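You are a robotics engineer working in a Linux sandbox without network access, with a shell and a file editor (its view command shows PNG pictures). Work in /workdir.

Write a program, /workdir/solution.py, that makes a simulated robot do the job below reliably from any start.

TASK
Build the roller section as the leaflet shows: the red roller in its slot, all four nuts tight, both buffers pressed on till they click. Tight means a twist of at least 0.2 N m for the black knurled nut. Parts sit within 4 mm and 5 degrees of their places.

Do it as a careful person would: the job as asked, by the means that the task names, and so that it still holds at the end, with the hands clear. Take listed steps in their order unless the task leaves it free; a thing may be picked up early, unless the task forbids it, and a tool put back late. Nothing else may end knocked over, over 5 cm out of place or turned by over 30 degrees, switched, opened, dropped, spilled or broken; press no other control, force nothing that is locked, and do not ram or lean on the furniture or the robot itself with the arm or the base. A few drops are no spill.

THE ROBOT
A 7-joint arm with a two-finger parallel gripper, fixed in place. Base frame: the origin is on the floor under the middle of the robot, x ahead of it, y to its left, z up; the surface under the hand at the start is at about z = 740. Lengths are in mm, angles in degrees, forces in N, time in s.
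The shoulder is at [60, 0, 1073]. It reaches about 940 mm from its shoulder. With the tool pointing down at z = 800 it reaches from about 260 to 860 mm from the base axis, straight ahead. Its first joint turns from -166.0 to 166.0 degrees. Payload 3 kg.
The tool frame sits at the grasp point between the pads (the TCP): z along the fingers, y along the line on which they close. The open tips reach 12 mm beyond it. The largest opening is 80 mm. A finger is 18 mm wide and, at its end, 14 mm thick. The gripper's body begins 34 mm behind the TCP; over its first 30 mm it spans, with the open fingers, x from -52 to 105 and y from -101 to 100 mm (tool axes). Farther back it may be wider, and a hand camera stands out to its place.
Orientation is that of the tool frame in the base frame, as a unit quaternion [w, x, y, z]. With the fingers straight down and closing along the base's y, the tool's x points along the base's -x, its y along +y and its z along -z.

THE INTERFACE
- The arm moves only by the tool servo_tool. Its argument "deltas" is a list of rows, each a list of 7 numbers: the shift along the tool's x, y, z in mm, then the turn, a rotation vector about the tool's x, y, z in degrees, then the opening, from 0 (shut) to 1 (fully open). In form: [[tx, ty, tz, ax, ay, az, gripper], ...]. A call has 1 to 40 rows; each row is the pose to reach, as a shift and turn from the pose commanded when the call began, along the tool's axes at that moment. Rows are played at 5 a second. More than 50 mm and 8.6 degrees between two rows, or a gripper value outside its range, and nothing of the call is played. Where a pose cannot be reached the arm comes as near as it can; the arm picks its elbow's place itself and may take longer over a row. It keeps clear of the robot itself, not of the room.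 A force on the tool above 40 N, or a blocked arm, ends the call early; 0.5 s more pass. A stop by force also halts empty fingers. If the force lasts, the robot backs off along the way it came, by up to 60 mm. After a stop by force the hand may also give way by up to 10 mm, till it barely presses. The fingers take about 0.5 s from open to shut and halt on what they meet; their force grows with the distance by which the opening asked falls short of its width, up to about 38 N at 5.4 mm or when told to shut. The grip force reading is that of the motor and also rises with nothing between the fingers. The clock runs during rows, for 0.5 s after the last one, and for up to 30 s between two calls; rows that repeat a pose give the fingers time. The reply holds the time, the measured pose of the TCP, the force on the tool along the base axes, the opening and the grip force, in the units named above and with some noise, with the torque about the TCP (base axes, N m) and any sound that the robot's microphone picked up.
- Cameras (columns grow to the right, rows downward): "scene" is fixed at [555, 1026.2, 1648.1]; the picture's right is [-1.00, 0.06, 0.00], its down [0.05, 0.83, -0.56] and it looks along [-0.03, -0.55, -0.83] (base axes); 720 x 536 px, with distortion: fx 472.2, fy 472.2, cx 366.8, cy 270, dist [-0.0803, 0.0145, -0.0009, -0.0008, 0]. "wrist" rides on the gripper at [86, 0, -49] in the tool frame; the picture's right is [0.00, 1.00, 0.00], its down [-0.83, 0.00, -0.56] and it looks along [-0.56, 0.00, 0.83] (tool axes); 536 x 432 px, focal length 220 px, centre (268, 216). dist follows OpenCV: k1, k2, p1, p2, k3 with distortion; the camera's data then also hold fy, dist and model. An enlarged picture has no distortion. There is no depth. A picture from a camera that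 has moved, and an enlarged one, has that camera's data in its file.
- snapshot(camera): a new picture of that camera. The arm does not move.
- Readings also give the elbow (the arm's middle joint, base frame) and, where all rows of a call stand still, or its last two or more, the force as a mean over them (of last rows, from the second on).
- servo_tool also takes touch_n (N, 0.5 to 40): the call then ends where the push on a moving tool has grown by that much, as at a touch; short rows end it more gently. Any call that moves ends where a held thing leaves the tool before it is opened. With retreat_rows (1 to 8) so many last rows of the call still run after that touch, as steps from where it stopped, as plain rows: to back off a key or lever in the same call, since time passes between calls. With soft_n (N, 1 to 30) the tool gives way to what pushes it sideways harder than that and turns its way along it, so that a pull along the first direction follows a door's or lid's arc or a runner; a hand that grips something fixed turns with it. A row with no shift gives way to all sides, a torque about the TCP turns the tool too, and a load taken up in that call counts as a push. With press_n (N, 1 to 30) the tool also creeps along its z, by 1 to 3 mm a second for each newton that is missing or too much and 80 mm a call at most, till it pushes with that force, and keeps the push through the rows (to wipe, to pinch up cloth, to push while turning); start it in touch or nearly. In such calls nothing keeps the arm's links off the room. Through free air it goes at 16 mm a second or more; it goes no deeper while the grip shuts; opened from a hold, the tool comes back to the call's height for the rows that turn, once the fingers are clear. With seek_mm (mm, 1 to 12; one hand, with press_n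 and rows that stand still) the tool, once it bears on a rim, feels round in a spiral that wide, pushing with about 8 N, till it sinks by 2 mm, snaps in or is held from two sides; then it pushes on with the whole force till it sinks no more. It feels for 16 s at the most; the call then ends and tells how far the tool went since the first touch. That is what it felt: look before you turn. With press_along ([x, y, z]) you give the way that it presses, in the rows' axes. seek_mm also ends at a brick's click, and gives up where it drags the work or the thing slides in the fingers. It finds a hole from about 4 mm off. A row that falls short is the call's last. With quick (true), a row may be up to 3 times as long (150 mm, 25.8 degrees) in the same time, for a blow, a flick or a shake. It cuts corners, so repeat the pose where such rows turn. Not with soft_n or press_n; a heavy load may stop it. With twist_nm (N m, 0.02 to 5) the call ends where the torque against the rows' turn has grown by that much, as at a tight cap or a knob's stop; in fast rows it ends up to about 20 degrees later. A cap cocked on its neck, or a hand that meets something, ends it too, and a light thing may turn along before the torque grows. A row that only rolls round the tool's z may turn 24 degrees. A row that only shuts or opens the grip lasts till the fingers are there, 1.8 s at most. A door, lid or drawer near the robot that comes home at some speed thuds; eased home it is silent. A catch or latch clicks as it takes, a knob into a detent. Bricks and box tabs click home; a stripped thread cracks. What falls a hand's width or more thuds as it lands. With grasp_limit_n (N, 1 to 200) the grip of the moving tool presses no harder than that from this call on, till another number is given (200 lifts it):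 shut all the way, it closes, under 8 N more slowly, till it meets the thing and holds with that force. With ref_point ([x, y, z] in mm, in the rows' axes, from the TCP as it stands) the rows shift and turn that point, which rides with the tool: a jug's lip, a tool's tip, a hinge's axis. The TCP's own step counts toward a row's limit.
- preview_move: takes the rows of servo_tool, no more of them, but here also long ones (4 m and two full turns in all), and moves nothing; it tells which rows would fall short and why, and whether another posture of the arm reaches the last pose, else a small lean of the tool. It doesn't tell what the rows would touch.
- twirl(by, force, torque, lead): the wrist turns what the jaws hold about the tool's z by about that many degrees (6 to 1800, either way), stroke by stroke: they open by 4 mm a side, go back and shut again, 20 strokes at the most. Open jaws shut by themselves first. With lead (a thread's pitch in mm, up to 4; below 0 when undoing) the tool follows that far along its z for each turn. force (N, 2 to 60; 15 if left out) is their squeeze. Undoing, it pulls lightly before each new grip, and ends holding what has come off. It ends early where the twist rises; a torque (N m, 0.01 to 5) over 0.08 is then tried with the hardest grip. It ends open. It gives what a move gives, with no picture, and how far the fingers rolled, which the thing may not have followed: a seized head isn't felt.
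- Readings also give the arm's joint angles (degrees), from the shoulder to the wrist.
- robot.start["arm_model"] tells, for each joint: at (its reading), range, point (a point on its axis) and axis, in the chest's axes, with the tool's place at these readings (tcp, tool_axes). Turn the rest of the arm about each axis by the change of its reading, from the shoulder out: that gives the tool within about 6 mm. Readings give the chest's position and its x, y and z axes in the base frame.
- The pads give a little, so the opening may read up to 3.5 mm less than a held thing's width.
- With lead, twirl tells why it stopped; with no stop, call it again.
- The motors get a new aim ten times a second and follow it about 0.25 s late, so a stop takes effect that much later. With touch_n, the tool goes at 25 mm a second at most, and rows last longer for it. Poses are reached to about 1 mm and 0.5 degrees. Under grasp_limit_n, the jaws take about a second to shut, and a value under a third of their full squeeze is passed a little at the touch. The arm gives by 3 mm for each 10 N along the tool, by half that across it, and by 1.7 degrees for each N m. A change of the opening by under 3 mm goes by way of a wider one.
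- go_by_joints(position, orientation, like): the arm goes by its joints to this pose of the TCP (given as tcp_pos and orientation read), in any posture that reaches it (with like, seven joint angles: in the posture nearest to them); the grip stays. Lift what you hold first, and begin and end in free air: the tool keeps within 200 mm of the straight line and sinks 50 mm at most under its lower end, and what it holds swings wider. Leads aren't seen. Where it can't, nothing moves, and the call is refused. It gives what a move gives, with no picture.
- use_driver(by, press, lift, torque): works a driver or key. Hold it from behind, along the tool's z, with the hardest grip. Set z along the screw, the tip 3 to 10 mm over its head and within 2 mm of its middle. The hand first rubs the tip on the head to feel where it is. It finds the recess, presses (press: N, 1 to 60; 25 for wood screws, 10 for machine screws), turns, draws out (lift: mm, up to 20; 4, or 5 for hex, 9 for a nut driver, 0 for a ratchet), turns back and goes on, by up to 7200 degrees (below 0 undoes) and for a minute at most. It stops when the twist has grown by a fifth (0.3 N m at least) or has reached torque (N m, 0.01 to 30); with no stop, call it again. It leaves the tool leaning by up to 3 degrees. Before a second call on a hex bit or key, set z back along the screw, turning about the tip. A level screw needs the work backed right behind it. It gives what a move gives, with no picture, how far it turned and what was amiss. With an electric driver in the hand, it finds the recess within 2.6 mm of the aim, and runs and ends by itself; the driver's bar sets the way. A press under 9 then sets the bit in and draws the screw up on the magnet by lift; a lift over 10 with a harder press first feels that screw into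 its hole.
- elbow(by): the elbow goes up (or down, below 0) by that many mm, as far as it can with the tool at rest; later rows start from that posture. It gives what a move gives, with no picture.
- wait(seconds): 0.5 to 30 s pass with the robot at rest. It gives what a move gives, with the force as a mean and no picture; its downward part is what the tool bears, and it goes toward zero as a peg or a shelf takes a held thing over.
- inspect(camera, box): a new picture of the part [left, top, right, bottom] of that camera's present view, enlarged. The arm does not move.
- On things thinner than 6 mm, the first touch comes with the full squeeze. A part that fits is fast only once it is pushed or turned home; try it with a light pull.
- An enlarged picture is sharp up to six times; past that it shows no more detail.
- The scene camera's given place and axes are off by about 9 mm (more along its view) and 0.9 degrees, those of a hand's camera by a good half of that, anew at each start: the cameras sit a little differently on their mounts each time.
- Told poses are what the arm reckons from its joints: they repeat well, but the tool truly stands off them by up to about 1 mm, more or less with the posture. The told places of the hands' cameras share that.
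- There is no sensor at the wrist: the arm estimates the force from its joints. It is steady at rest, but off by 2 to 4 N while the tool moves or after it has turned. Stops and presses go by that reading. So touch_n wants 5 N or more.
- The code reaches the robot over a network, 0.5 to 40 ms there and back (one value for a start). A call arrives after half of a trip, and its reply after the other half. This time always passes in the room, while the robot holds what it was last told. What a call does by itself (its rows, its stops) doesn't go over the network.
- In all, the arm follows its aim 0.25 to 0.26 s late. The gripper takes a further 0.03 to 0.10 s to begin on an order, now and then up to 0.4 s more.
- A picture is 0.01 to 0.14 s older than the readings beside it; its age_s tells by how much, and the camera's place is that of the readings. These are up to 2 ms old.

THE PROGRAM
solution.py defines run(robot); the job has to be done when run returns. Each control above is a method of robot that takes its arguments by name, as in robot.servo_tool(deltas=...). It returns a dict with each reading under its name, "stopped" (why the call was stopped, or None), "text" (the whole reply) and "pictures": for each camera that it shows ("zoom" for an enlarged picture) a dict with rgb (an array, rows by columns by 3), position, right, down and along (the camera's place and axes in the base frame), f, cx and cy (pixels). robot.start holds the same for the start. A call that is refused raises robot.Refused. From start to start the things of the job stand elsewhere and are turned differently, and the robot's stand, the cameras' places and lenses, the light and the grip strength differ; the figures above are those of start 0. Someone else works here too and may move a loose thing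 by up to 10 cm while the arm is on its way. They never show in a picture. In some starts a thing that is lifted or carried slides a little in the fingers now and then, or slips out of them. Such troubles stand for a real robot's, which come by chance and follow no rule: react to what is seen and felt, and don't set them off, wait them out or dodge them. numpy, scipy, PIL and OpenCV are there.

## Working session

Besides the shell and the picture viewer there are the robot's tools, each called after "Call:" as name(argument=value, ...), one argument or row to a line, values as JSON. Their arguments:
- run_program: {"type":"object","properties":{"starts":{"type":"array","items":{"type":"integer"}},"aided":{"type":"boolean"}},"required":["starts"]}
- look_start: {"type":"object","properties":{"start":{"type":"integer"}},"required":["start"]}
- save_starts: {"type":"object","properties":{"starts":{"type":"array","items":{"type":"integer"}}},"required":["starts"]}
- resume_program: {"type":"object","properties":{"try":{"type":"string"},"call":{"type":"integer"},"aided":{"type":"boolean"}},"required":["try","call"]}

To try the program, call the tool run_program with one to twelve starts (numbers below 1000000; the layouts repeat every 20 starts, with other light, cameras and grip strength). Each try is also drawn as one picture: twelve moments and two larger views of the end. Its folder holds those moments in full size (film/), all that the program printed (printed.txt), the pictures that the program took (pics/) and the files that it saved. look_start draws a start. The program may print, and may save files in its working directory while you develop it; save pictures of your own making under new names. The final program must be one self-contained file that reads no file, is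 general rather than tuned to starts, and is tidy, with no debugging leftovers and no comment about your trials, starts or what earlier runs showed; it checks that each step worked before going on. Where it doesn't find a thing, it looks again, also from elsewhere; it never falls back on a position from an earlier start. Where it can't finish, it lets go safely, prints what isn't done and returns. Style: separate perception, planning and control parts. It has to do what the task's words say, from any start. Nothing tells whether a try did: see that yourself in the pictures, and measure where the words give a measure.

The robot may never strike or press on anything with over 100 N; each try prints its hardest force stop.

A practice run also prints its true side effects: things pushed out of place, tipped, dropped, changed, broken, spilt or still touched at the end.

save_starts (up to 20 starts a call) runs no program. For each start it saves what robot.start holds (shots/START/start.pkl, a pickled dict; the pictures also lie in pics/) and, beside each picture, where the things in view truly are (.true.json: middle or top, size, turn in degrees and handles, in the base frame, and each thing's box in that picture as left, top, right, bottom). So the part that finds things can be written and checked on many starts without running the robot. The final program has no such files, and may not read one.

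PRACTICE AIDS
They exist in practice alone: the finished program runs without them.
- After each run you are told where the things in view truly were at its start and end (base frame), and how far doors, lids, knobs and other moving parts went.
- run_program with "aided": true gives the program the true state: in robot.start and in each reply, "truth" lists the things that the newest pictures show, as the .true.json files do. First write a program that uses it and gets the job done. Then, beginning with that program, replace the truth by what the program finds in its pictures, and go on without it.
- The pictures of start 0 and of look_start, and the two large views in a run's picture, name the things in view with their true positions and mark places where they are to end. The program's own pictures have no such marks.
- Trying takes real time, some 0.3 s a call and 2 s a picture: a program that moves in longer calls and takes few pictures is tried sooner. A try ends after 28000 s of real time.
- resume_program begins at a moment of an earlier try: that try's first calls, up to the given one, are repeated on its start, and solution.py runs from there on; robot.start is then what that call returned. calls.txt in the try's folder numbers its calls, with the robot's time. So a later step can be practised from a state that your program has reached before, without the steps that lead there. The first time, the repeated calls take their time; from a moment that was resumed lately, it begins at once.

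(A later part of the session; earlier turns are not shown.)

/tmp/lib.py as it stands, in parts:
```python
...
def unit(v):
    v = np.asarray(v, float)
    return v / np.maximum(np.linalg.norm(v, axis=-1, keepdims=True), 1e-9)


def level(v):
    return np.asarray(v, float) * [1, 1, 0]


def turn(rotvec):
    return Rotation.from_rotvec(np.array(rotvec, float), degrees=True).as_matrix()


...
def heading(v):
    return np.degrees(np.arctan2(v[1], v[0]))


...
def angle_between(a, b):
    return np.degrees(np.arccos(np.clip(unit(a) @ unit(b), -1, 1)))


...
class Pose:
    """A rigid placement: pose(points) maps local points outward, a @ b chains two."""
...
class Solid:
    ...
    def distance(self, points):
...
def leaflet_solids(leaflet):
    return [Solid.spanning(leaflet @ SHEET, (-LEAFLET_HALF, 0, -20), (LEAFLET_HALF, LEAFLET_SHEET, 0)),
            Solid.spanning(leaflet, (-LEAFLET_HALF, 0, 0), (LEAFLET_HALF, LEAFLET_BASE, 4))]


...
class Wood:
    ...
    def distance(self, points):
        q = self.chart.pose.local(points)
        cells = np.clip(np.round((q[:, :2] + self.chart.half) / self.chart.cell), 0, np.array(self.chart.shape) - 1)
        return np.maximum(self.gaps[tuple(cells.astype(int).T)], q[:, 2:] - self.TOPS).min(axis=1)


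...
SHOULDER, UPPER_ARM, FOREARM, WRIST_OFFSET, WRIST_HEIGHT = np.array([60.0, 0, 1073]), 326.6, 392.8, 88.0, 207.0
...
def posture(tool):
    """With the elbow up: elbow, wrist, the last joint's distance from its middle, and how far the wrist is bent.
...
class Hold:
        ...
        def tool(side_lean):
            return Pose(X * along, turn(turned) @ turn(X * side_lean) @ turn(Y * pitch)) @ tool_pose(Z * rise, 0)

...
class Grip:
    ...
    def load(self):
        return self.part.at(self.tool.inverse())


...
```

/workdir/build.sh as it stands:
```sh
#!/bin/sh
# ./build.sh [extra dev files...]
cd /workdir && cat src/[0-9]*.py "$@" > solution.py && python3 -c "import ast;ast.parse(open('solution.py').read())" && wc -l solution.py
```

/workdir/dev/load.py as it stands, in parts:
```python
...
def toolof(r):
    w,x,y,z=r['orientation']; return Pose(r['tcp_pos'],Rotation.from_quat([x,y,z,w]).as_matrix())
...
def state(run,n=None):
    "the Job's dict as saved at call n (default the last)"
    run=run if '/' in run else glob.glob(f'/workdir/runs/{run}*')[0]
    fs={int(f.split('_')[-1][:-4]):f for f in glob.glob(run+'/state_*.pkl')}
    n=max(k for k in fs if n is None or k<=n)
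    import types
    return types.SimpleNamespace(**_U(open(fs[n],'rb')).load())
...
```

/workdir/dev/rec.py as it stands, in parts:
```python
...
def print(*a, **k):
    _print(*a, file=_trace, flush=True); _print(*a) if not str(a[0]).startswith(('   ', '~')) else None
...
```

Call:
resume_program(
  try="053_start145",
  call=598,
  aided=true,
)

```text
start 145: the program ran to its end; ended at 1100 s after 69 calls; force stops 0; side effects: none; picture: runs/062_start145/film.png
truly, at the start (base frame, mm): grey drum roller middle [695.0, 90.0, 770.0], turned 135.0 degrees; grey drum roller middle [599.0, 186.0, 770.0], turned 135.0 degrees; grey drum roller middle [827.0, 170.0, 770.0], turned 135.0 degrees; red brake roller middle [647.0, 138.0, 770.0], turned 135.0 degrees; grey drum roller middle [779.0, 218.0, 770.0], turned 135.0 degrees; blue keeper bar middle [436.0, 417.0, 758.0], turned 138.0 degrees; blue keeper bar middle [393.0, 373.0, 758.0], turned 135.0 degrees; black knurled nut middle [383.0, 671.0, 753.0], turned 135.0 degrees; black knurled nut middle [337.0, 727.0, 753.0], turned 131.0 degrees; yellow end buffer middle [289.0, 743.0, 768.0], turned 131.0 degrees; black knurled nut middle [340.0, 629.0, 753.0], turned 135.0 degrees; black knurled nut middle [301.0, 668.0, 753.0], turned 135.0 degrees; yellow end buffer middle [274.0, 700.0, 768.0], turned 139.0 degrees; leaflet middle [340.0, 220.0, 873.0], turned 135.0 degrees
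truly, at the end (base frame, mm): grey drum roller middle [650.0, 349.0, 782.0], turned 135.0 degrees; grey drum roller middle [605.0, 394.0, 782.0], turned 135.0 degrees; grey drum roller middle [559.0, 440.0, 782.0], turned 135.0 degrees; red brake roller middle [514.0, 485.0, 782.0], turned 135.0 degrees; grey drum roller middle [469.0, 530.0, 782.0], turned 135.0 degrees; blue keeper bar middle [591.0, 471.0, 790.0], turned 135.0 degrees; blue keeper bar middle [526.0, 406.0, 791.0], turned 135.0 degrees; black knurled nut middle [722.0, 339.0, 800.0], turned 114.0 degrees; black knurled nut middle [459.0, 602.0, 800.0], turned 108.0 degrees; yellow end buffer middle [288.0, 744.0, 768.0], turned 131.0 degrees; black knurled nut middle [659.0, 275.0, 800.0], turned -176.0 degrees; black knurled nut middle [301.0, 668.0, 753.0], turned 135.0 degrees; yellow end buffer middle [274.0, 700.0, 768.0], turned 139.0 degrees; leaflet middle [333.0, 217.0, 873.0], turned 137.0 degrees
spots [array([138.08, 639.18, 740.02]), array([195.38, 598.91, 740.02]), array([694.09, 198.23, 740.01])]
nut 3: nut 3 has not taken the thread, so it is to be turned over
nut 3: a move was stopped: stopped in row 7: the arm was blocked; the commanded pose is now the measured one
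nut 3: the nut sits badly in the fingers
Traceback (most recent call last):
  File "solution.py", line 1964, in run
    try: _run(REC)
         ~~~~^^^^^
  File "solution.py", line 1930, in run
    job.build()
    ~~~~~~~~~^^
  File "solution.py", line 1905, in build
    self.install(seat)
    ~~~~~~~~~~~~^^^^^^
  File "solution.py", line 1873, in install
    self.tighten(seat)
    ~~~~~~~~~~~~^^^^^^
  File "solution.py", line 2067, in _t
    if _t.n > 1: raise SystemError('dev stop')
                 ^^^^^^^^^^^^^^^^^^^^^^^^^^^^^
SystemError: dev stop

real time 116.51050019264221
```

```bash
cd /workdir; grep -n "LEAF\|stopp\|nut 3" runs/062_start145/trace.txt | cut -c1-330 | head -70; ls runs/062_start145
```

```text
2:~ == tighten nut 3 real 0
6:   LEAF None q [10.6, 38.5, 15.5, 101.3, -14.8, 42.4, -140.8] elbow [ 310.1   69.1 1271. ] model [ 293.09  107.57 1274.9 ] 41 z [-0.   -0.01 -1.  ]
13:   LEAF None q [9.1, 33.7, 17.4, 101.8, -13.6, 46.7, -141.5] elbow [ 293.8   63.  1292.1] model [ 276.71  100.02 1295.93] 46 z [-0.   -0.01 -1.  ]
14:nut 3: nut 3 has not taken the thread, so it is to be turned over
15:~ == recover nut 3 real 12
18:~ == find_part nut 3 real 13
20:   LEAF None q [18.4, 43.0, 11.5, 78.6, -9.0, 59.3, -103.8] elbow [ 315.1  102.  1249. ] model [ 304.61  123.98 1250.37] 59 z [-0.  0. -1.]
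22:   LEAF None q [13.1, 28.0, 12.5, 104.1, -7.7, 48.8, -106.0] elbow [ 270.    67.1 1314. ] model [ 259.14   90.42 1315.56] 49 z [ 0. -0. -1.]
27:   LEAF None q [-3.5, 55.3, 21.8, 67.2, 19.4, 85.8, -127.7] elbow [ 365.1   11.9 1189.9] model [ 358.3    52.49 1195.19] 90 z [-0.5   0.5  -0.71]
34:   LEAF None q [-2.3, 54.8, 23.0, 77.4, 20.1, 75.5, -129.0] elbow [ 363.    19.9 1193.1] model [ 352.14   71.85 1200.12] 81 z [-0.5   0.5  -0.71]
36:   LEAF None q [-2.8, 38.6, 23.8, 110.3, 22.8, 49.3, -138.4] elbow [ 317.    20.9 1273.1] model [ 298.45   83.24 1280.08] 56 z [-0.36  0.44 -0.83]
39:   LEAF None q [47.7, 24.6, -1.9, 134.6, 8.0, 8.1, -114.0] elbow [ 200.9  150.9 1326.1] model [ 205.88  146.02 1326.11] 8 z [ 0.15  0.16 -0.98]
40:   #25 servo n=12  p=[393.6, 446.0, 798.3] F=[1.0, 0.9, -4.8] M=-0.24 w=24.8 q3=-35 q7=-90 t=1038.3 ['the forearm leant on something, up to 10 N', 'stops so far: 1', 'stopped in row 7: the arm was blocked; the commanded pose is now the measured one']
41:   LEAF None q [92.7, 34.2, -35.2, 133.2, -4.0, 6.0, -89.8] elbow [  96.1  235.  1296.1] model [ 192.6   174.6  1315.07] 18 z [ 0.38  0.03 -0.92]
42:nut 3: a move was stopped: stopped in row 7: the arm was blocked; the commanded pose is now the measured one
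43:~ == recover nut 3 real 49
46:~ == place nut 3 real 53
49:   LEAF None q [20.8, 29.8, 16.5, 128.9, 21.6, 16.3, -133.6] elbow [ 263.2  102.1 1308.1] model [ 235.65  139.23 1310.55] 21 z [-0.04  0.27 -0.96]
51:   LEAF None q [-2.2, 44.8, 16.7, 95.3, 26.6, 69.5, -138.5] elbow [ 338.8   13.  1242.1] model [ 331.73   56.33 1245.21] 74 z [-0.49  0.5  -0.71]
53:   LEAF None q [0.8, 49.5, 18.1, 77.9, 24.9, 79.6, -129.6] elbow [ 350.9   30.2 1218.9] model [ 342.37   68.19 1222.29] 84 z [-0.5   0.5  -0.71]
57:   LEAF None q [1.5, 50.2, 17.2, 77.9, 25.4, 79.0, -130.4] elbow [ 353.    32.1 1214.9] model [ 344.42   68.76 1218.06] 83 z [-0.5   0.5  -0.71]
58:nut 3: the nut sits badly in the fingers
59:~ == recover nut 3 real 85
63:~ == find_part nut 3 real 86
66:   LEAF None q [3.7, 29.6, 23.0, 79.7, 18.2, 84.6, -132.3] elbow [ 278.9   46.9 1309.9] model [ 266.69   79.01 1313.21] 88 z [-0.37  0.36 -0.85]
68:   LEAF None q [21.5, 24.0, 24.5, 86.7, -10.3, 71.5, -149.0] elbow [ 231.   103.9 1330.9] model [ 207.04  129.53 1334.28] 71 z [ 0.  0. -1.]
70:   LEAF [] q [12.0, 40.8, 15.8, 58.5, -10.5, 81.9, -150.5] elbow [ 316.1   77.  1259.9] model [ 307.67   96.58 1262.74] 81 z [-0. -0. -1.]
72:   LEAF [] q [38.0, 23.6, 35.5, 89.8, -14.3, 71.3, -146.5] elbow [ 179.   153.  1335.9] model [ 131.33  170.97 1341.98] 70 z [ 0. -0. -1.]
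85:   LEAF None q [21.2, 42.9, 7.8, 78.8, -6.0, 58.8, -104.9] elbow [ 311.9  110.1 1248.9] model [ 304.65  124.72 1249.8 ] 59 z [-0.  0. -1.]
87:   LEAF None q [16.6, 28.1, 8.5, 104.0, -5.1, 48.3, -107.5] elbow [ 268.1   75.  1313. ] model [ 260.77   90.75 1314.09] 48 z [-0.  0. -1.]
90:   LEAF None q [22.3, 24.0, 23.5, 86.4, -9.7, 71.9, -149.4] elbow [ 230.   104.9 1330.9] model [ 207.6   129.85 1333.81] 71 z [-0.01 -0.   -1.  ]
calls.txt
film
film.png
log.pkl
pics
printed.txt
solution.py
state_41.pkl
state_66.pkl
trace.txt
```

```bash
cd /workdir; sed -n 18,60p runs/062_start145/trace.txt | cut -c1-260; sed -n 150,185p src/4_job.py; grep -n "def leaflet_solids" -A12 src/0_geometry.py; grep -n "LEAFLET" src/0_geometry.py
```

```text
~ == find_part nut 3 real 13
   #11 servo n=9  p=[714.1, 331.8, 915.6] F=[-1.5, -0.7, 0.5] M=0.11 w=80.0 q3=12 q7=-104 t=1008.5 
   LEAF None q [18.4, 43.0, 11.5, 78.6, -9.0, 59.3, -103.8] elbow [ 315.1  102.  1249. ] model [ 304.61  123.98 1250.37] 59 z [-0.  0. -1.]
   #13 servo n=6  p=[650.9, 268.3, 915.8] F=[0.4, 0.5, -0.4] M=-0.04 w=80.0 q3=12 q7=-106 t=1010.3 
   LEAF None q [13.1, 28.0, 12.5, 104.1, -7.7, 48.8, -106.0] elbow [ 270.    67.1 1314. ] model [ 259.14   90.42 1315.56] 49 z [ 0. -0. -1.]
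~ measure nut [657.65 275.56 800.43] x[-0.71 -0.71  0.  ] z[ 0. -0. -1.] seen 0.95 (0.0s)
~ plan_pick None (0.0s)
~ == lay_in_the_open  real 21
   #15 servo n=12  p=[698.5, 235.0, 887.9] F=[1.2, -0.9, 5.6] M=0.06 w=80.0 q3=22 q7=-128 t=1017.2 
   LEAF None q [-3.5, 55.3, 21.8, 67.2, 19.4, 85.8, -127.7] elbow [ 365.1   11.9 1189.9] model [ 358.3    52.49 1195.19] 90 z [-0.5   0.5  -0.71]
   #16 servo n=3  p=[698.4, 234.0, 858.3] F=[-0.2, -0.7, 5.2] M=0.15 w=80.0 q3=21 q7=-129 t=1018.3 
   #17 servo n=6 {'touch_n': 10} p=[676.0, 257.8, 826.1] F=[-1.7, 0.9, -0.3] M=-0.11 w=33.2 q3=22 q7=-130 t=1021.0 
~ last look [0.49 0.02 0.01]
   #19 servo n=9 {'touch_n': 7} p=[664.1, 269.2, 808.4] F=[1.0, -0.2, -2.2] M=0.05 w=33.2 q3=22 q7=-130 t=1023.4 
   #20 servo n=3 {'grasp_limit_n': 200} p=[664.5, 269.5, 808.7] F=[0.6, -0.5, -1.6] M=-0.01 w=24.8 q3=22 q7=-130 t=1024.8 ['mean force: [0.78, -0.63, -1.63]']
   #21 servo n=6  p=[664.6, 269.7, 833.6] F=[1.9, -0.2, -1.5] M=0.08 w=24.8 q3=23 q7=-129 t=1026.5 
   LEAF None q [-2.3, 54.8, 23.0, 77.4, 20.1, 75.5, -129.0] elbow [ 363.    19.9 1193.1] model [ 352.14   71.85 1200.12] 81 z [-0.5   0.5  -0.71]
   #22 servo n=12  p=[576.5, 263.7, 805.4] F=[2.8, -1.7, -1.8] M=-0.01 w=24.8 q3=24 q7=-138 t=1032.4 
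   LEAF None q [-2.8, 38.6, 23.8, 110.3, 22.8, 49.3, -138.4] elbow [ 317.    20.9 1273.1] model [ 298.45   83.24 1280.08] 56 z [-0.36  0.44 -0.83]
   #23 elbow n=0 {'by': 6.97639318924189} p=[576.1, 264.4, 805.4] F=[2.5, -0.9, -1.6] M=-0.05 w=24.8 q3=18 q7=-142 t=1033.4 
   #24 servo n=12  p=[451.0, 388.1, 813.6] F=[2.0, 0.0, -2.2] M=-0.14 w=24.8 q3=-2 q7=-114 t=1036.3 
   LEAF None q [47.7, 24.6, -1.9, 134.6, 8.0, 8.1, -114.0] elbow [ 200.9  150.9 1326.1] model [ 205.88  146.02 1326.11] 8 z [ 0.15  0.16 -0.98]
   #25 servo n=12  p=[393.6, 446.0, 798.3] F=[1.0, 0.9, -4.8] M=-0.24 w=24.8 q3=-35 q7=-90 t=1038.3 ['the forearm leant on something, up to 10 N', 'stops so far: 1', 'stopped in row 7: the arm was blocked; the commanded pose is now the measured one']
   LEAF None q [92.7, 34.2, -35.2, 133.2, -4.0, 6.0, -89.8] elbow [  96.1  235.  1296.1] model [ 192.6   174.6  1315.07] 18 z [ 0.38  0.03 -0.92]
nut 3: a move was stopped: stopped in row 7: the arm was blocked; the commanded pose is now the measured one
~ == recover nut 3 real 49
   #26 servo n=3 {'grasp_limit_n': 200} p=[393.6, 446.0, 798.4] F=[1.0, 1.5, -4.4] M=-0.2 w=24.8 q3=-35 q7=-90 t=1039.5 ['mean force: [1.04, 1.3, -4.45]', 'stops so far: 1']
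   #27 servo n=11 {'touch_n': 25} p=[393.2, 445.8, 869.8] F=[0.2, -1.6, -0.2] M=0.05 w=24.8 q3=-44 q7=-89 t=1043.3 ['stops so far: 1']
~ == place nut 3 real 53
~ == put_back  real 53
   #28 servo n=12  p=[495.3, 344.4, 791.0] F=[0.5, -2.6, 0.3] M=0.03 w=24.8 q3=16 q7=-134 t=1050.4 ['stops so far: 1']
   LEAF None q [20.8, 29.8, 16.5, 128.9, 21.6, 16.3, -133.6] elbow [ 263.2  102.1 1308.1] model [ 235.65  139.23 1310.55] 21 z [-0.04  0.27 -0.96]
   #29 servo n=12  p=[614.6, 224.9, 818.1] F=[1.0, -0.9, 2.0] M=0.14 w=24.8 q3=17 q7=-138 t=1053.4 ['stops so far: 1']
   LEAF None q [-2.2, 44.8, 16.7, 95.3, 26.6, 69.5, -138.5] elbow [ 338.8   13.  1242.1] model [ 331.73   56.33 1245.21] 74 z [-0.49  0.5  -0.71]
   #30 servo n=9  p=[665.2, 269.5, 878.6] F=[1.6, -1.3, 1.3] M=0.17 w=24.8 q3=18 q7=-130 t=1055.8 ['stops so far: 1']
   LEAF None q [0.8, 49.5, 18.1, 77.9, 24.9, 79.6, -129.6] elbow [ 350.9   30.2 1218.9] model [ 342.37   68.19 1222.29] 84 z [-0.5   0.5  -0.71]
   #31 servo n=27 {'touch_n': 7} p=[664.8, 269.0, 808.6] F=[1.0, 0.1, 3.5] M=0.12 w=24.8 q3=16 q7=-133 t=1061.8 ['stops so far: 1']
   #32 servo n=3 {'grasp_limit_n': 200} p=[664.8, 269.0, 808.6] F=[0.4, -0.2, 2.3] M=0.07 w=34.8 q3=16 q7=-133 t=1062.9 ['mean force: [0.6, -0.16, 2.52]', 'stops so far: 1']
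   #33 servo n=10  p=[664.6, 268.8, 868.0] F=[-1.5, 0.0, 0.3] M=-0.11 w=34.8 q3=17 q7=-130 t=1065.4 ['stops so far: 1']
   LEAF None q [1.5, 50.2, 17.2, 77.9, 25.4, 79.0, -130.4] elbow [ 353.    32.1 1214.9] model [ 344.42   68.76 1218.06] 83 z [-0.5   0.5  -0.71]
nut 3: the nut sits badly in the fingers
~ == recover nut 3 real 85
   #34 servo n=3 {'grasp_limit_n': 200} p=[664.6, 268.8, 867.8] F=[-1.4, -0.1, 0.5] M=-0.09 w=34.8 q3=17 q7=-130 t=1066.6 ['mean force: [-1.44, -0.09, 0.36]', 'stops so far: 1']
    def find_part(self, seat):
        """The loose part that is to go into the seat, measured from close by."""
        world = self.world
        if not any(part.kind is seat.kind for part in world.loose):
            self.survey()
        part = choose_part(world, seat, self.arm.pose)
        if not part:
            raise Trouble(f'no loose {seat.kind.name} is in sight')
        self.examine(part)
        return part

    def fetch(self, part, seat):
        """Gets the part into the hand, or at least into a better place."""
        ways = [(plan_pick, self.take), (plan_freeing, self.lay_in_the_open)]
        if part.kind is NUT:
            ways.insert(1, (plan_sliding, self.slide_out))
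        elif part.kind is BAR:
            ways.append((plan_pull, self.pull_clear))
        for planner, action in ways:
            plan = planner(self.world, part, seat, self.arm.pose)
            if plan:
                return action(part, plan)
        self.forget(part.kind)
        raise Trouble(f'the hand has no room to take the {part.kind.name}')

    def take(self, part, grasp):
        arm = self.arm
        self.grasp(part, grasp)
        self.world.loose.remove(part)
        self.grip, self.picked_at = Grip(part, grasp.hold), arm.pose
        arm.move(arm.pose.shifted(Z * 25), step=10)
        if part.kind is BAR:
            arm.move(arm.pose.shifted(Z * 45), step=20)

    def lay_in_the_open(self, part, plan):
        """Moves a part that lies awkwardly to where the hand can take it properly."""
267:def leaflet_solids(leaflet):
268-    return [Solid.spanning(leaflet @ SHEET, (-LEAFLET_HALF, 0, -20), (LEAFLET_HALF, LEAFLET_SHEET, 0)),
269-            Solid.spanning(leaflet, (-LEAFLET_HALF, 0, 0), (LEAFLET_HALF, LEAFLET_BASE, 4))]
270-
271-
272-# The hand, in the tool's axes.
273-TIP, FULL_OPENING, HAND_CAMERA = 12.0, 80.0, (86.0, 0.0, -49.5)
274-HAND_BODY = [((-31, -101, -100), (31, 101, -34)),
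275-             ((64, -18, -78), (106, 18, -34)),
276-             ((30, -10, -125), (90, 10, -70)),
277-             ((-66, -20, -105), (-35, 20, -52)),
278-             ((-50, -90, -165), (50, 60, -100)),
279-             ((-52, -52, -260), (52, 52, -165))]
168:LEAFLET_HALF, LEAFLET_SHEET, LEAFLET_LEAN, LEAFLET_BASE = 210.0, 300.0, 28.5, 190.0
169:SHEET = Pose(R=turn(X * (90 - LEAFLET_LEAN)))
202:LEAFLET_FACES = [Face('paper', SHEET(slab((-LEAFLET_HALF, 3, 0), (LEAFLET_HALF, LEAFLET_SHEET, 0))), 8)]
268:    return [Solid.spanning(leaflet @ SHEET, (-LEAFLET_HALF, 0, -20), (LEAFLET_HALF, LEAFLET_SHEET, 0)),
269:            Solid.spanning(leaflet, (-LEAFLET_HALF, 0, 0), (LEAFLET_HALF, LEAFLET_BASE, 4))]
```

View /workdir/runs/062_start145/film.png

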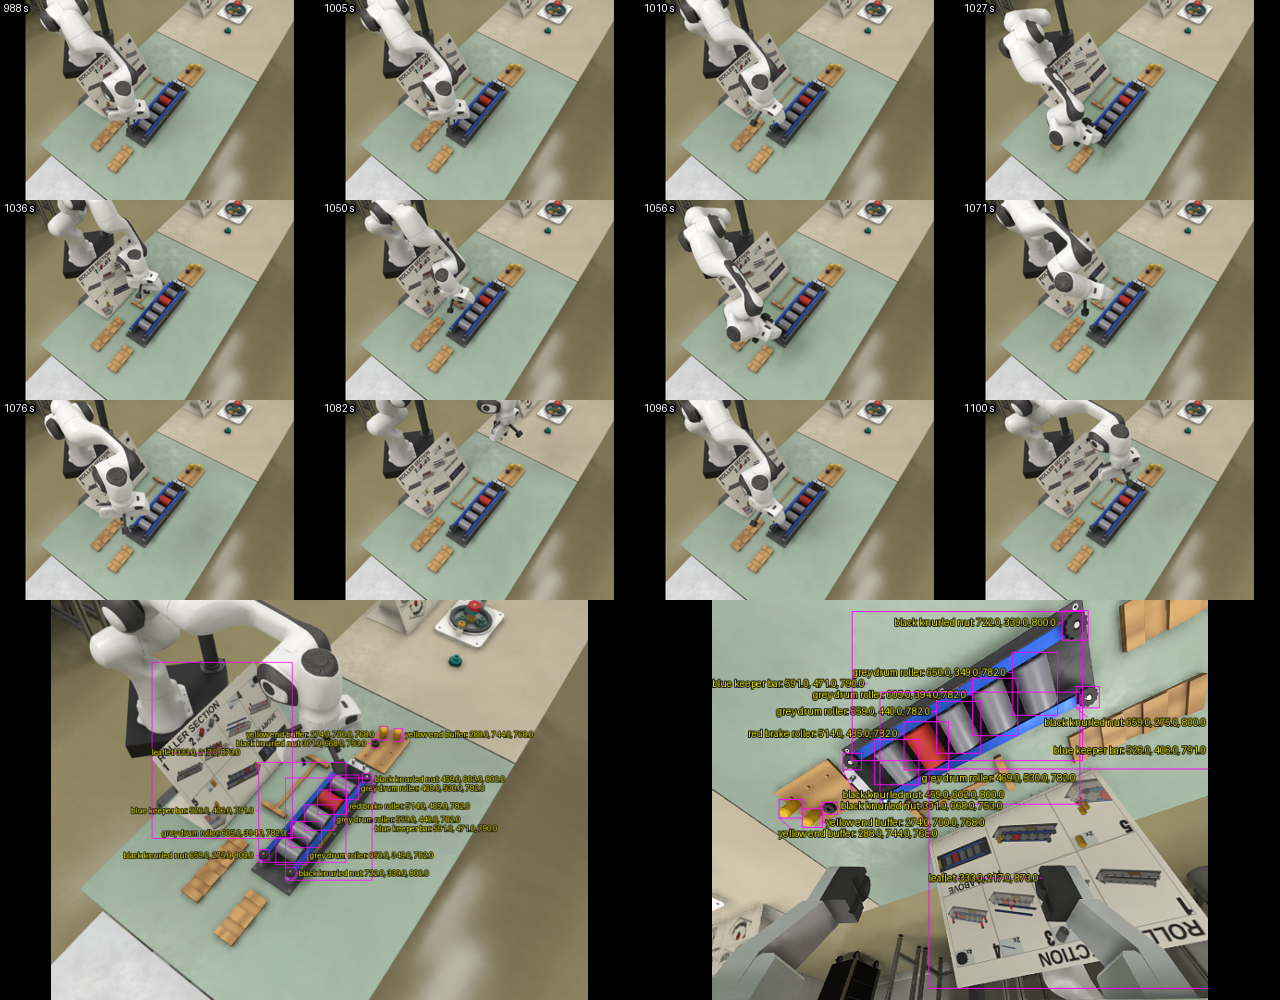

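```bash
cd /workdir; cat dev/mk.sh; ls dev; cat dev/rec*.py | head -120
```

```text
#!/bin/bash
# usage: dev/mk.sh [run call] [stop_after_n_seats]
cd /workdir; ./build.sh dev/rec.py
if [ -n "$1" ] && [ "$1" != "-" ]; then echo "RESUME = ('$1', $2)" >> solution.py; fi
if [ -n "$3" ]; then cat >> solution.py <<F
_inst0 = Job.install
def _inst(self, seat):
    if len(self.world.fitted) >= $3: _save(self); raise SystemError('dev stop')
    return _inst0(self, seat)
Job.install = _inst
F
fi
python3 -c "import ast;ast.parse(open('/workdir/solution.py').read())"
C.pkl
back.py
back2.py
c1.py
c2.py
c3.py
c4.py
c5.py
c6.py
cal.py
d1.py
d2.py
d3.py
d4.py
d5.py
d6.py
drop.py
dropat.py
e1.py
e2.py
ed.py
f1.py
f2.py
flip.py
fp.py
fp0.py
gaps.py
grips.sh
h1.py
lib0.py
lie.py
load.py
m1.py
m2.py
m3.py
m4.py
m5.py
midway.py
mk.sh
mkdrop.sh
mont.py
nutmap.py
nutmap2.py
nuts.py
p1.py
p2.py
p3.py
p4.py
p5.py
p6.py
p7.py
rec.py
slips.py
t1.py
tr.sh
v.py
wind.py
x_nut.py


# ---- dev recorder ----
import pickle as _pk, time as _time, traceback as _tb
np.set_printoptions(precision=2, suppress=True, linewidth=200)
_STD = ('clock', 'tcp_pos', 'orientation', 'force', 'moment', 'gripper_width', 'gripper_force', 'joint angles', 'elbow', 'chest position', 'chest axes')
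_trace = open('trace.txt', 'w'); _print = print
def print(*a, **k):
    _print(*a, file=_trace, flush=True); _print(*a) if not str(a[0]).startswith(('   ', '~')) else None
class _Rec:
    def __init__(s, robot):
        s._r = robot; s.start = robot.start; s.Refused = robot.Refused; s.log = [('start', {}, s._slim(robot.start))]; s.t0 = _time.time()
    def _slim(s, r):
        r = dict(r); r['pictures'] = {k: {a: b for a, b in v.items() if a != 'rgb'} for k, v in r.get('pictures', {}).items()}; return r
    def __getattr__(s, name):
        f = getattr(s._r, name)
        def call(**kw):
            r = f(**kw); s.log.append((name, kw, s._slim(r)))
            if name not in ('snapshot', 'inspect'):
                ex = [l for l in r['text'].split('\n') if l.split(':')[0] not in _STD and not l.startswith('joints allow') and not l.startswith('truth')]
                q = r.get('joint angles', [0] * 7)
                print(f"   #{len(s.log)-1} {name[:5]} n={len(kw.get('deltas', []))} { {k: v for k, v in kw.items() if k != 'deltas'} or ''} p={r.get("tcp_pos")} F={r.get("force")} M={r.get("moment")[2]} w={r.get('gripper_width')} q3={q[2]:.0f} q7={q[6]:.0f} t={r.get('clock')} {ex or ''}")
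            return r
        return call
_run = run
def run(robot):
    global REC
    REC = _Rec(robot)
    try: _run(REC)
    except Exception: print(_tb.format_exc())
    finally:
        _pk.dump(REC.log, open('log.pkl', 'wb')); print('real time', _time.time() - REC.t0)


def _spy(name, show):
    f = globals()[name]
    def g(*a, **k):
        t = _time.time(); r = f(*a, **k)
        try: print('~', name, show(r, *a), '(%.1fs)' % (_time.time() - t))
        except Exception as e: print('~', name, 'spy', repr(e))
        return r
    globals()[name] = g
def _pp(p): return f'{p.kind.name} {p.pose.p} x{p.pose.x} z{p.pose.z} seen {p.seen:.2f}'
def _pg(g): return g and f'tool {g.tool.p} yaw/lean {yaw_and_lean(g.tool)} open {g.opening} w {g.hold.width}'
_spy('find_parts', lambda r, *a: ''.join('\n~     ' + _pp(p) for p in r))
_spy('measure', lambda r, *a: _pp(r))
_pp0 = plan_pick
_spy('plan_pick', lambda r, *a: _pg(r)); _pp1 = plan_pick
def plan_pick(*a): return (_pp1 if len(a) == 4 else _pp0)(*a)
_spy('plan_pull', lambda r, *a: r and (_pg(r[0]), [s.p for s in r[1]]))
_spy('fit_frame', lambda r, v, *a: (r[0].p, heading(r[0].x), r[1], v[0].camera.correction.p, rotvec(v[0].camera.correction.R)))
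_spy('find_leaflet', lambda r, *a: r and (r.p, heading(r.x)))
def _spym(name, after=None):
    f = getattr(Job, name)
    def g(self, *a, **k):
        print('~ ==', name, getattr(a[0], 'name', '') if a else '', 'real %.0f' % (_time.time() - REC.t0)); r = f(self, *a, **k)
        if after: print('~', name, after(self))
        return r
    setattr(Job, name, g)
for _n in ('find_part', 'lay_in_the_open', 'place', 'tighten', 'survey', 'pull_clear', 'slide_out', 'put_back', 'recover', 'make_way', 'press_home'): _spym(_n)
_loc = Job.locate
def _locate(self, part, doubt):
    pose = part.pose; f = _loc(self, part, doubt)
    if not self.grip: print('~ locate', part.kind.name, f and (pose.local(f.pose.p), rotvec(pose.R.T @ f.pose.R), round(f.seen, 2)))
    return f
Job.locate = _locate
_ll = Job.last_look
def _last(self, part, tool):
    t = _ll(self, part, tool); print('~ last look', t and t.p - tool.p); return t
Job.last_look = _last
_spym('measure_grip', lambda j: (j.grip.tool.inverse().p, rotvec(DOWN @ j.grip.tool.R.T), 'part', (j.arm.pose @ j.grip.tool.inverse()).p))

# state pickles for resuming
class _P(_pk.Pickler):
    def persistent_id(s, o):
        if isinstance(o, _Rec): return 'REC'
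        if isinstance(o, type) and globals().get(o.__name__) is o and o.__name__ in _CLS: return o.__name__
        if isinstance(o, View): return 'Z'
        if isinstance(o, Kind): return next(k for k, v in globals().items() if v is o)
class _U(_pk.Unpickler):
    def persistent_load(s, n): return globals()[n]
_CLS = {k for k, v in list(globals().items()) if isinstance(v, type) and v.__module__ == Job.__module__}
_fetch0, _begin0, _tight0 = Job.find_part, Job.begin, Job.tighten
RESUME = None
def _save(job):
    n = len(REC.log) - 1 + (RESUME[1] if RESUME else 0)
    with open(f'state_{n}.pkl', 'wb') as f: _P(f).dump({k: v for k, v in job.__dict__.items() if k != 'troubles'})
    print('~ state', n)
def _fetch(self, seat):
    _save(self); return _fetch0(self, seat)
def _begin(self):
    if not RESUME: return _begin0(self)
def _init(self, robot, _i=Job.__init__):
    if not RESUME: return _i(self, robot)
    import glob as _g
    self.__dict__.update(_U(open(_g.glob(f'/workdir/runs/{RESUME[0]}/state_{RESUME[1]}.pkl')[0], 'rb')).load())
    self.troubles = (Trouble, robot.Refused)
    self.arm.clicked = False
    w = self.world
    if w.wood.gaps.ndim == 2:
        broad = cv2.morphologyEx((w.wood.gaps <= 0).astype(np.uint8), cv2.MORPH_OPEN, np.ones((1, 7))) > 0
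        w.wood.gaps = np.dstack([w.wood.chart.gaps(broad), w.wood.gaps])
    for p in self.world.loose: p.sided = p.sided or p.kind is BUFFER
Job.find_part, Job.begin, Job.__init__ = _fetch, _begin, _init
Part.sided = False
```

```bash
cd /workdir; python3 - <<'E'
import pickle,numpy as np
s=pickle.load(open('shots/1000/start.pkl','rb'))
np.set_printoptions(precision=2,suppress=True)
import pprint; pprint.pprint(s['arm_model'])
print([k for k in s])
E
grep -n "^~\|^nut" runs/062_start145/trace.txt | sed -n 12,60p | cut -c1-200
```

```text
{'at': [57.75, -20.16, 1.15, 150.75, 0.47, 49.45, 58.47],
 'axis': [[0.0, 0.0, 1.0],
          [-0.8457, 0.5336, 0.0],
          [-0.1839, -0.2914, 0.9388],
          [-0.8556, 0.5175, -0.0069],
          [0.3968, 0.6474, -0.6507],
          [-0.8529, 0.5221, -0.0007],
          [0.0002, -0.001, -1.0]],
 'point': [[60.0, 0.0, 0.0],
           [60.0, 0.0, 0.0],
           [1.9, -92.1, 296.6],
           [41.8, -25.7, 325.1],
           [221.6, 269.0, 137.8],
           [221.6, 269.0, 137.8],
           [267.6, 344.0, 30.8]],
 'range': [[-164.0, 164.0],
           [-99.0, 99.0],
           [-164.0, 164.0],
           [6.0, 174.0],
           [-164.0, 164.0],
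           [-33.0, 179.0],
           [-209.0, 119.0]],
 'slides': [False, False, False, False, False, False, False],
 'tcp': [267.6, 343.9, -69.2],
 'tool_axes': [[-1.0, -0.001, -0.0002],
               [-0.001, 1.0, -0.001],
               [0.0002, -0.001, -1.0]]}
['stopped', 'text', 'clock', 'tcp_pos', 'orientation', 'force', 'moment', 'gripper_width', 'gripper_force', 'joint angles', 'elbow', 'chest position', 'chest axes', 'pictures', 'arm_model']
43:~ == recover nut 3 real 49
46:~ == place nut 3 real 53
47:~ == put_back  real 53
58:nut 3: the nut sits badly in the fingers
59:~ == recover nut 3 real 85
62:~ state 66
63:~ == find_part nut 3 real 86
64:~ == survey  real 86
74:~ find_leaflet (array([397.44, 286.23, 740.79]), np.float64(137.00003705248008)) (1.2s)
75:~ find_parts  (0.0s)
76:~ find_parts  (0.0s)
77:~ find_parts  (0.0s)
78:~ find_parts 
79:~     nut [300.5  668.13 754.43] x[-0.7   0.7  -0.15] z[-0.12  0.09  0.99] seen 1.00
80:~     nut [658.76 274.92 798.86] x[-0.71  0.71 -0.05] z[-0.04  0.03  1.  ] seen 0.99 (4.2s)
81:~ find_parts 
82:~     buffer [273.85 700.26 767.98] x[-0.71  0.71  0.03] z[ 0.03 -0.02  1.  ] seen 0.99
83:~     buffer [287.83 743.48 768.31] x[-0.71  0.71  0.04] z[ 0.04 -0.02  1.  ] seen 0.98 (1.4s)
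88:~ measure nut [657.95 275.82 799.54] x[-0.71  0.71 -0.  ] z[-0.  0.  1.] seen 0.95 (0.0s)
```

```bash
cd /workdir; cat dev/load.py; sed -n 1,40p dev/p7.py; python3 - <<'E'
import pickle,numpy as np
L=pickle.load(open('/workdir/runs/062_start145/log.pkl','rb'))
for i in (21,22,24,25):
    print(i,L[i][0], len(L[i][1].get('deltas',[])), L[i][2]['text'])
E
```

```text
import pickle,glob,cv2,os,sys,numpy as np
sys.path.insert(0,'/workdir/dev')
np.set_printoptions(precision=2,suppress=True,linewidth=200)
def src():
    g={}
    for f in sorted(glob.glob('/workdir/src/[0-9]*.py')): exec(compile(open(f).read(),f,'exec'),g)
    return g
def load(run):
    "log with the pictures put back"
    run=run if '/' in run else glob.glob(f'/workdir/runs/{run}*')[0]
    log=pickle.load(open(run+'/log.pkl','rb'))
    files=sorted(glob.glob(run+'/pics/*.png'))
    files=[f for f in files if not os.path.basename(f).startswith('000')]
    n0=sum(len(r['pictures']) for _,_,r in log[1:]); files=files[len(files)-n0:]
    for k,p in log[0][2]['pictures'].items():
        f=f'{run}/pics/000_{k}.png'
        if os.path.exists(f): p['rgb']=cv2.imread(f)[...,::-1].copy()
    it=iter(files)
    for n,kw,r in log[1:]:
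        for k,p in r['pictures'].items():
            f=next(it); assert f.endswith(k+'.png'),(f,k); p['rgb']=cv2.imread(f)[...,::-1].copy(); p['file']=f
    return log
G=src(); globals().update({k:v for k,v in G.items() if not k.startswith('__')})
def toolof(r):
    w,x,y,z=r['orientation']; return Pose(r['tcp_pos'],Rotation.from_quat([x,y,z,w]).as_matrix())
def trueframe(ang=135): return upright(turn(Z*(ang-90))@np.array([705,-85,740.]),ang)
def draw(view,items,reach=1.5,solids=(),up=1):
    "items: (pose,faces)"
    im=np.clip(view.rgb[...,::-1],0,255).astype(np.uint8).copy()
    if up!=1: im=cv2.resize(im,None,fx=up,fy=up)
    for pose,faces in items:
        t=Trace(view,pose,faces,solids,reach)
        pts=np.vstack([t.outline(pose,f)[0] for f in faces]); 
        if len(pts):
            pts=pose(pts); pts=pts[view.shows(pts,solids)]
            for p in (view.project(pts)+.5)*up-.5: cv2.circle(im,tuple((p*16).astype(int)),12,(0,0,255),-1,cv2.LINE_AA,4)
        e=t.misfit(pose,0)
        for p,k in zip((t.targets+.5)*up-.5,e): cv2.circle(im,tuple((p*16).astype(int)),12,(0,255,0) if abs(k)<4 else (255,0,255),-1,cv2.LINE_AA,4)
    return im
def all_views(log,cams=None,bench=None):
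    learn=cams is None
    if learn:
        cams={k:Camera(k,log[0][2]['pictures'][k]) for k in('scene','wrist')}; cams['wrist'].learn_mount(cams['wrist'].picture,toolof(log[0][2]))
    D={}; last=log[0][2]; tool=toolof(last)
    for i,(n,kw,r) in enumerate(log):
        if 'tcp_pos' in r: last=r; tool=toolof(r)
        if n in('snapshot','inspect'):
            cam=cams[kw['camera']]; pic=list(r['pictures'].values())[0]
            if cam.on_hand:
                if learn: cam.learn_mount(pic,toolof(last))
                tool=cam.tool_at(pic)
            hs=hand_solids(tool,last['gripper_width'])
            v=View(cam,pic,told_pose(pic), [hs[0]]+hs[-6:] if cam.name=='wrist' else hs)
            v.file=pic['file']; v.zoom=n=='inspect'; v.i=i; v.tool=tool; v.width=last['gripper_width']
            if n=='snapshot': v.balance(bench)
            D[i]=v
    return cams,D
class _U(pickle.Unpickler):
    def persistent_load(s,n): return None if n=='REC' else G[n]
def state(run,n=None):
    "the Job's dict as saved at call n (default the last)"
    run=run if '/' in run else glob.glob(f'/workdir/runs/{run}*')[0]
    fs={int(f.split('_')[-1][:-4]):f for f in glob.glob(run+'/state_*.pkl')}
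    n=max(k for k in fs if n is None or k<=n)
    import types
    return types.SimpleNamespace(**_U(open(fs[n],'rb')).load())
def replay(run,n=None):
    "state, views by call number (with the run's own calibration), log"
    st=state(run,n); log=load(run)
    _,D=all_views(log,{'scene':st.eyes.scene,'wrist':st.eyes.wrist},st.eyes.bench)
    return st,D,log
def sheet(ims,out='/tmp/a.png',cols=3,size=(536,432)):
    ims=[cv2.resize(i,size,interpolation=cv2.INTER_AREA) for i in ims]
    while len(ims)%cols: ims.append(0*ims[0])
    cv2.imwrite(out,np.vstack([np.hstack(ims[k:k+cols]) for k in range(0,len(ims),cols)]))
Part.sided=False
from nutmap2 import *
import re,time
def go(run):
    out=[]; tr=open(run+'/trace.txt').read()
    for m in re.finditer(r'~ state (\d+)\n~ == find_part (bar \d|roller \d).*\n(?:   #.*\n)+~ measure .*? \[(.*?)\] x\[(.*?)\] z\[(.*?)\].*\n~ plan_pick tool \[(.*?)\].*array\(\[(.*?)\]',tr):
        st,w=world_of(run,int(m[1])); p,x,z,tp,lean=(np.array(m[k].replace(',',' ').split(),float) for k in (3,4,5,6,7))
        seat=next(s for s in st.seats if s.name==m[2]); part=min((q for q in w.loose if q.kind is seat.kind),key=lambda q:np.linalg.norm(q.pose.p-p))
        part.pose=Pose(p,Rotation.from_matrix(np.column_stack([x,np.cross(z,x),z])).as_matrix())
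        g=plan_pick(w,part,seat,st.arm.pose)
        if not g or np.linalg.norm(g.tool.p-tp)>1: out.append(f'{run[-12:]} {m[2]} was {tp} {lean} now {g and (g.tool.p,yaw_and_lean(g.tool))}')
        else: out.append('')
    return out
if __name__=='__main__':
    from multiprocessing import Pool
    with Pool(2) as p:
        for o in p.imap(go,sorted(glob.glob('/workdir/runs/046*'))): print(len(o),'\n'.join(x for x in o if x))
21 servo_tool 6 clock: 1026.5
tcp_pos: [664.6, 269.7, 833.6]
orientation: [-0.146, 0.854, -0.353, -0.354]
force: [1.9, -0.2, -1.5]
moment: [-0.07, 0.21, 0.08]
gripper_width: 24.8
gripper_force: 26.3
joint angles: [-2.3, 54.8, 23.0, 77.4, 20.1, 75.5, -129.0]
elbow: [363.0, 19.9, 1193.1]
joints allow a turn about the tool's z of: [260.0, -110.0]
chest position: [-0.0, -0.0, 1072.8]
chest axes: [[1.0, 0.0, 0.0], [0.0, 1.0, 0.0], [0.0, 0.0, 1.0]]
22 servo_tool 12 clock: 1032.4
tcp_pos: [576.5, 263.7, 805.4]
orientation: [-0.148, 0.895, -0.335, -0.255]
force: [2.8, -1.7, -1.8]
moment: [0.14, 0.28, -0.01]
gripper_width: 24.8
gripper_force: 25.6
joint angles: [-2.8, 38.6, 23.8, 110.3, 22.8, 49.3, -138.4]
elbow: [317.0, 20.9, 1273.1]
joints allow a turn about the tool's z of: [270.0, -120.0]
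chest position: [-0.0, -0.0, 1072.8]
chest axes: [[1.0, 0.0001, 0.0], [-0.0001, 1.0, 0.0], [0.0, 0.0, 1.0]]
24 servo_tool 12 clock: 1036.3
tcp_pos: [451.0, 388.1, 813.6]
orientation: [-0.098, 0.965, -0.238, 0.053]
force: [2.0, 0.0, -2.2]
moment: [-0.01, 0.15, -0.14]
gripper_width: 24.8
gripper_force: 25.3
joint angles: [47.7, 24.6, -1.9, 134.6, 8.0, 8.1, -114.0]
elbow: [200.9, 150.9, 1326.1]
joints allow a turn about the tool's z of: [280.0, -150.0]
chest position: [-0.0, -0.0, 1072.8]
chest axes: [[1.0, 0.0, 0.0], [0.0, 1.0, 0.0], [0.0, 0.0, 1.0]]
25 servo_tool 12 clock: 1038.3
tcp_pos: [393.6, 446.0, 798.3]
orientation: [-0.053, 0.963, -0.186, 0.189]
force: [1.0, 0.9, -4.8]
moment: [-0.08, -0.08, -0.24]
gripper_width: 24.8
gripper_force: 25.7
joint angles: [92.7, 34.2, -35.2, 133.2, -4.0, 6.0, -89.8]
elbow: [96.1, 235.0, 1296.1]
joints allow a turn about the tool's z of: [260.0, -160.0]
the forearm leant on something, up to 10 N
chest position: [-0.0, -0.0, 1072.8]
chest axes: [[1.0, 0.0001, 0.0], [-0.0001, 1.0, 0.0], [0.0, 0.0, 1.0]]
stops so far: 1
stopped in row 7: the arm was blocked; the commanded pose is now the measured one
```

```bash
cd /workdir/dev; cat > q1.py <<'E'
from load import *
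st=state('062',41); w=st.world
L=pickle.load(open('/workdir/runs/062_start145/log.pkl','rb'))
print(w.leaflet.p, heading(w.leaflet.x), w.spots)
sheet_=leaflet_solids(w.leaflet)[0]
def info(tool):
    arm=posture(tool)
    joints = (SHOULDER, arm[0], arm[1], tool.p - WRIST_HEIGHT * tool.z)
    links = np.vstack([np.linspace(a, b, 15) for a, b in zip(joints, joints[1:])])
    d=sheet_.distance(links); tilt=angle_between(tool.z,-Z)
    out=unit(level(tool.p-SHOULDER))
    return f'p {tool.p} tilt {tilt:.0f} out {tool.z@out:.2f} bend {arm[3]:.0f} dist {d.min():.0f} at {d.argmin()} sway {65+max(tilt-(20 if arm[3]>20 else 0),0):.0f}'
for i in (22,24,25):
    a=toolof(L[i-1][2])
    for row in L[i][1]['deltas']:
        print(i,info(a@Pose(row[:3],turn(np.array(row[3:6])))))
E
python3 q1.py
```

```text
[408.16 287.81 740.35] 135.0162785380963 [array([138.08, 639.18, 740.02]), array([195.38, 598.91, 740.02]), array([694.09, 198.23, 740.01])]
22 p [662.32 267.49 833.52] tilt 45 out -0.26 bend 81 dist 147 at 21 sway 90
22 p [655.24 260.41 833.52] tilt 45 out -0.26 bend 80 dist 148 at 21 sway 90
22 p [645.81 250.97 833.52] tilt 45 out -0.26 bend 79 dist 148 at 22 sway 90
22 p [636.38 241.53 833.52] tilt 45 out -0.27 bend 78 dist 148 at 22 sway 90
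22 p [626.95 232.09 829.52] tilt 45 out -0.27 bend 77 dist 143 at 23 sway 90
22 p [619.87 225.01 817.52] tilt 45 out -0.28 bend 76 dist 135 at 23 sway 90
22 p [617.52 222.65 817.52] tilt 45 out -0.28 bend 75 dist 135 at 23 sway 90
22 p [614.92 225.23 817.52] tilt 44 out -0.27 bend 74 dist 136 at 23 sway 89
22 p [607.15 233.   817.52] tilt 42 out -0.24 bend 70 dist 138 at 24 sway 87
22 p [596.78 243.36 809.52] tilt 40 out -0.20 bend 65 dist 137 at 24 sway 85
22 p [586.41 253.72 805.52] tilt 37 out -0.16 bend 60 dist 137 at 24 sway 82
22 p [576.05 264.07 805.52] tilt 34 out -0.12 bend 56 dist 138 at 24 sway 79
24 p [565.61 274.28 801.6 ] tilt 31 out -0.08 bend 51 dist 136 at 25 sway 76
24 p [555.24 284.64 793.6 ] tilt 29 out -0.05 bend 46 dist 132 at 25 sway 74
24 p [544.87 294.99 793.6 ] tilt 26 out -0.01 bend 41 dist 130 at 25 sway 71
24 p [534.5  305.35 789.6 ] tilt 24 out 0.02 bend 37 dist 127 at 25 sway 69
24 p [524.14 315.71 789.6 ] tilt 21 out 0.06 bend 32 dist 124 at 25 sway 66
24 p [513.77 326.06 789.6 ] tilt 19 out 0.09 bend 28 dist 120 at 25 sway 65
24 p [503.4  336.42 789.6 ] tilt 17 out 0.11 bend 24 dist 116 at 26 sway 65
24 p [493.04 346.78 793.6 ] tilt 15 out 0.14 bend 20 dist 111 at 26 sway 80
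24 p [482.67 357.13 793.6 ] tilt 14 out 0.17 bend 16 dist 105 at 26 sway 79
24 p [472.3  367.49 793.6 ] tilt 13 out 0.19 bend 12 dist 97 at 26 sway 78
24 p [461.93 377.85 809.6 ] tilt 12 out 0.21 bend 10 dist 97 at 26 sway 77
24 p [451.57 388.2  813.6 ] tilt 13 out 0.22 bend 8 dist 93 at 27 sway 78
25 p [440.77 398.48 813.58] tilt 14 out 0.23 bend 7 dist 91 at 27 sway 79
25 p [430.4  408.83 813.56] tilt 15 out 0.24 bend 8 dist 92 at 27 sway 80
25 p [420.03 419.18 813.54] tilt 17 out 0.25 bend 11 dist 96 at 27 sway 82
25 p [409.66 429.53 809.52] tilt 19 out 0.25 bend 13 dist 99 at 26 sway 84
25 p [399.29 439.88 805.49] tilt 21 out 0.26 bend 16 dist 103 at 26 sway 86
25 p [388.94 450.22 793.47] tilt 24 out 0.25 bend 20 dist 104 at 26 sway 89
25 p [378.56 460.58 793.45] tilt 26 out 0.25 bend 23 dist 108 at 26 sway 71
25 p [368.19 470.93 793.43] tilt 29 out 0.24 bend 27 dist 111 at 26 sway 74
25 p [357.82 481.28 793.41] tilt 31 out 0.23 bend 31 dist 112 at 26 sway 76
25 p [347.45 491.63 793.39] tilt 34 out 0.22 bend 35 dist 112 at 26 sway 79
25 p [337.08 501.98 789.37] tilt 37 out 0.20 bend 39 dist 109 at 25 sway 82
25 p [326.71 512.33 789.35] tilt 40 out 0.19 bend 43 dist 107 at 25 sway 85
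```

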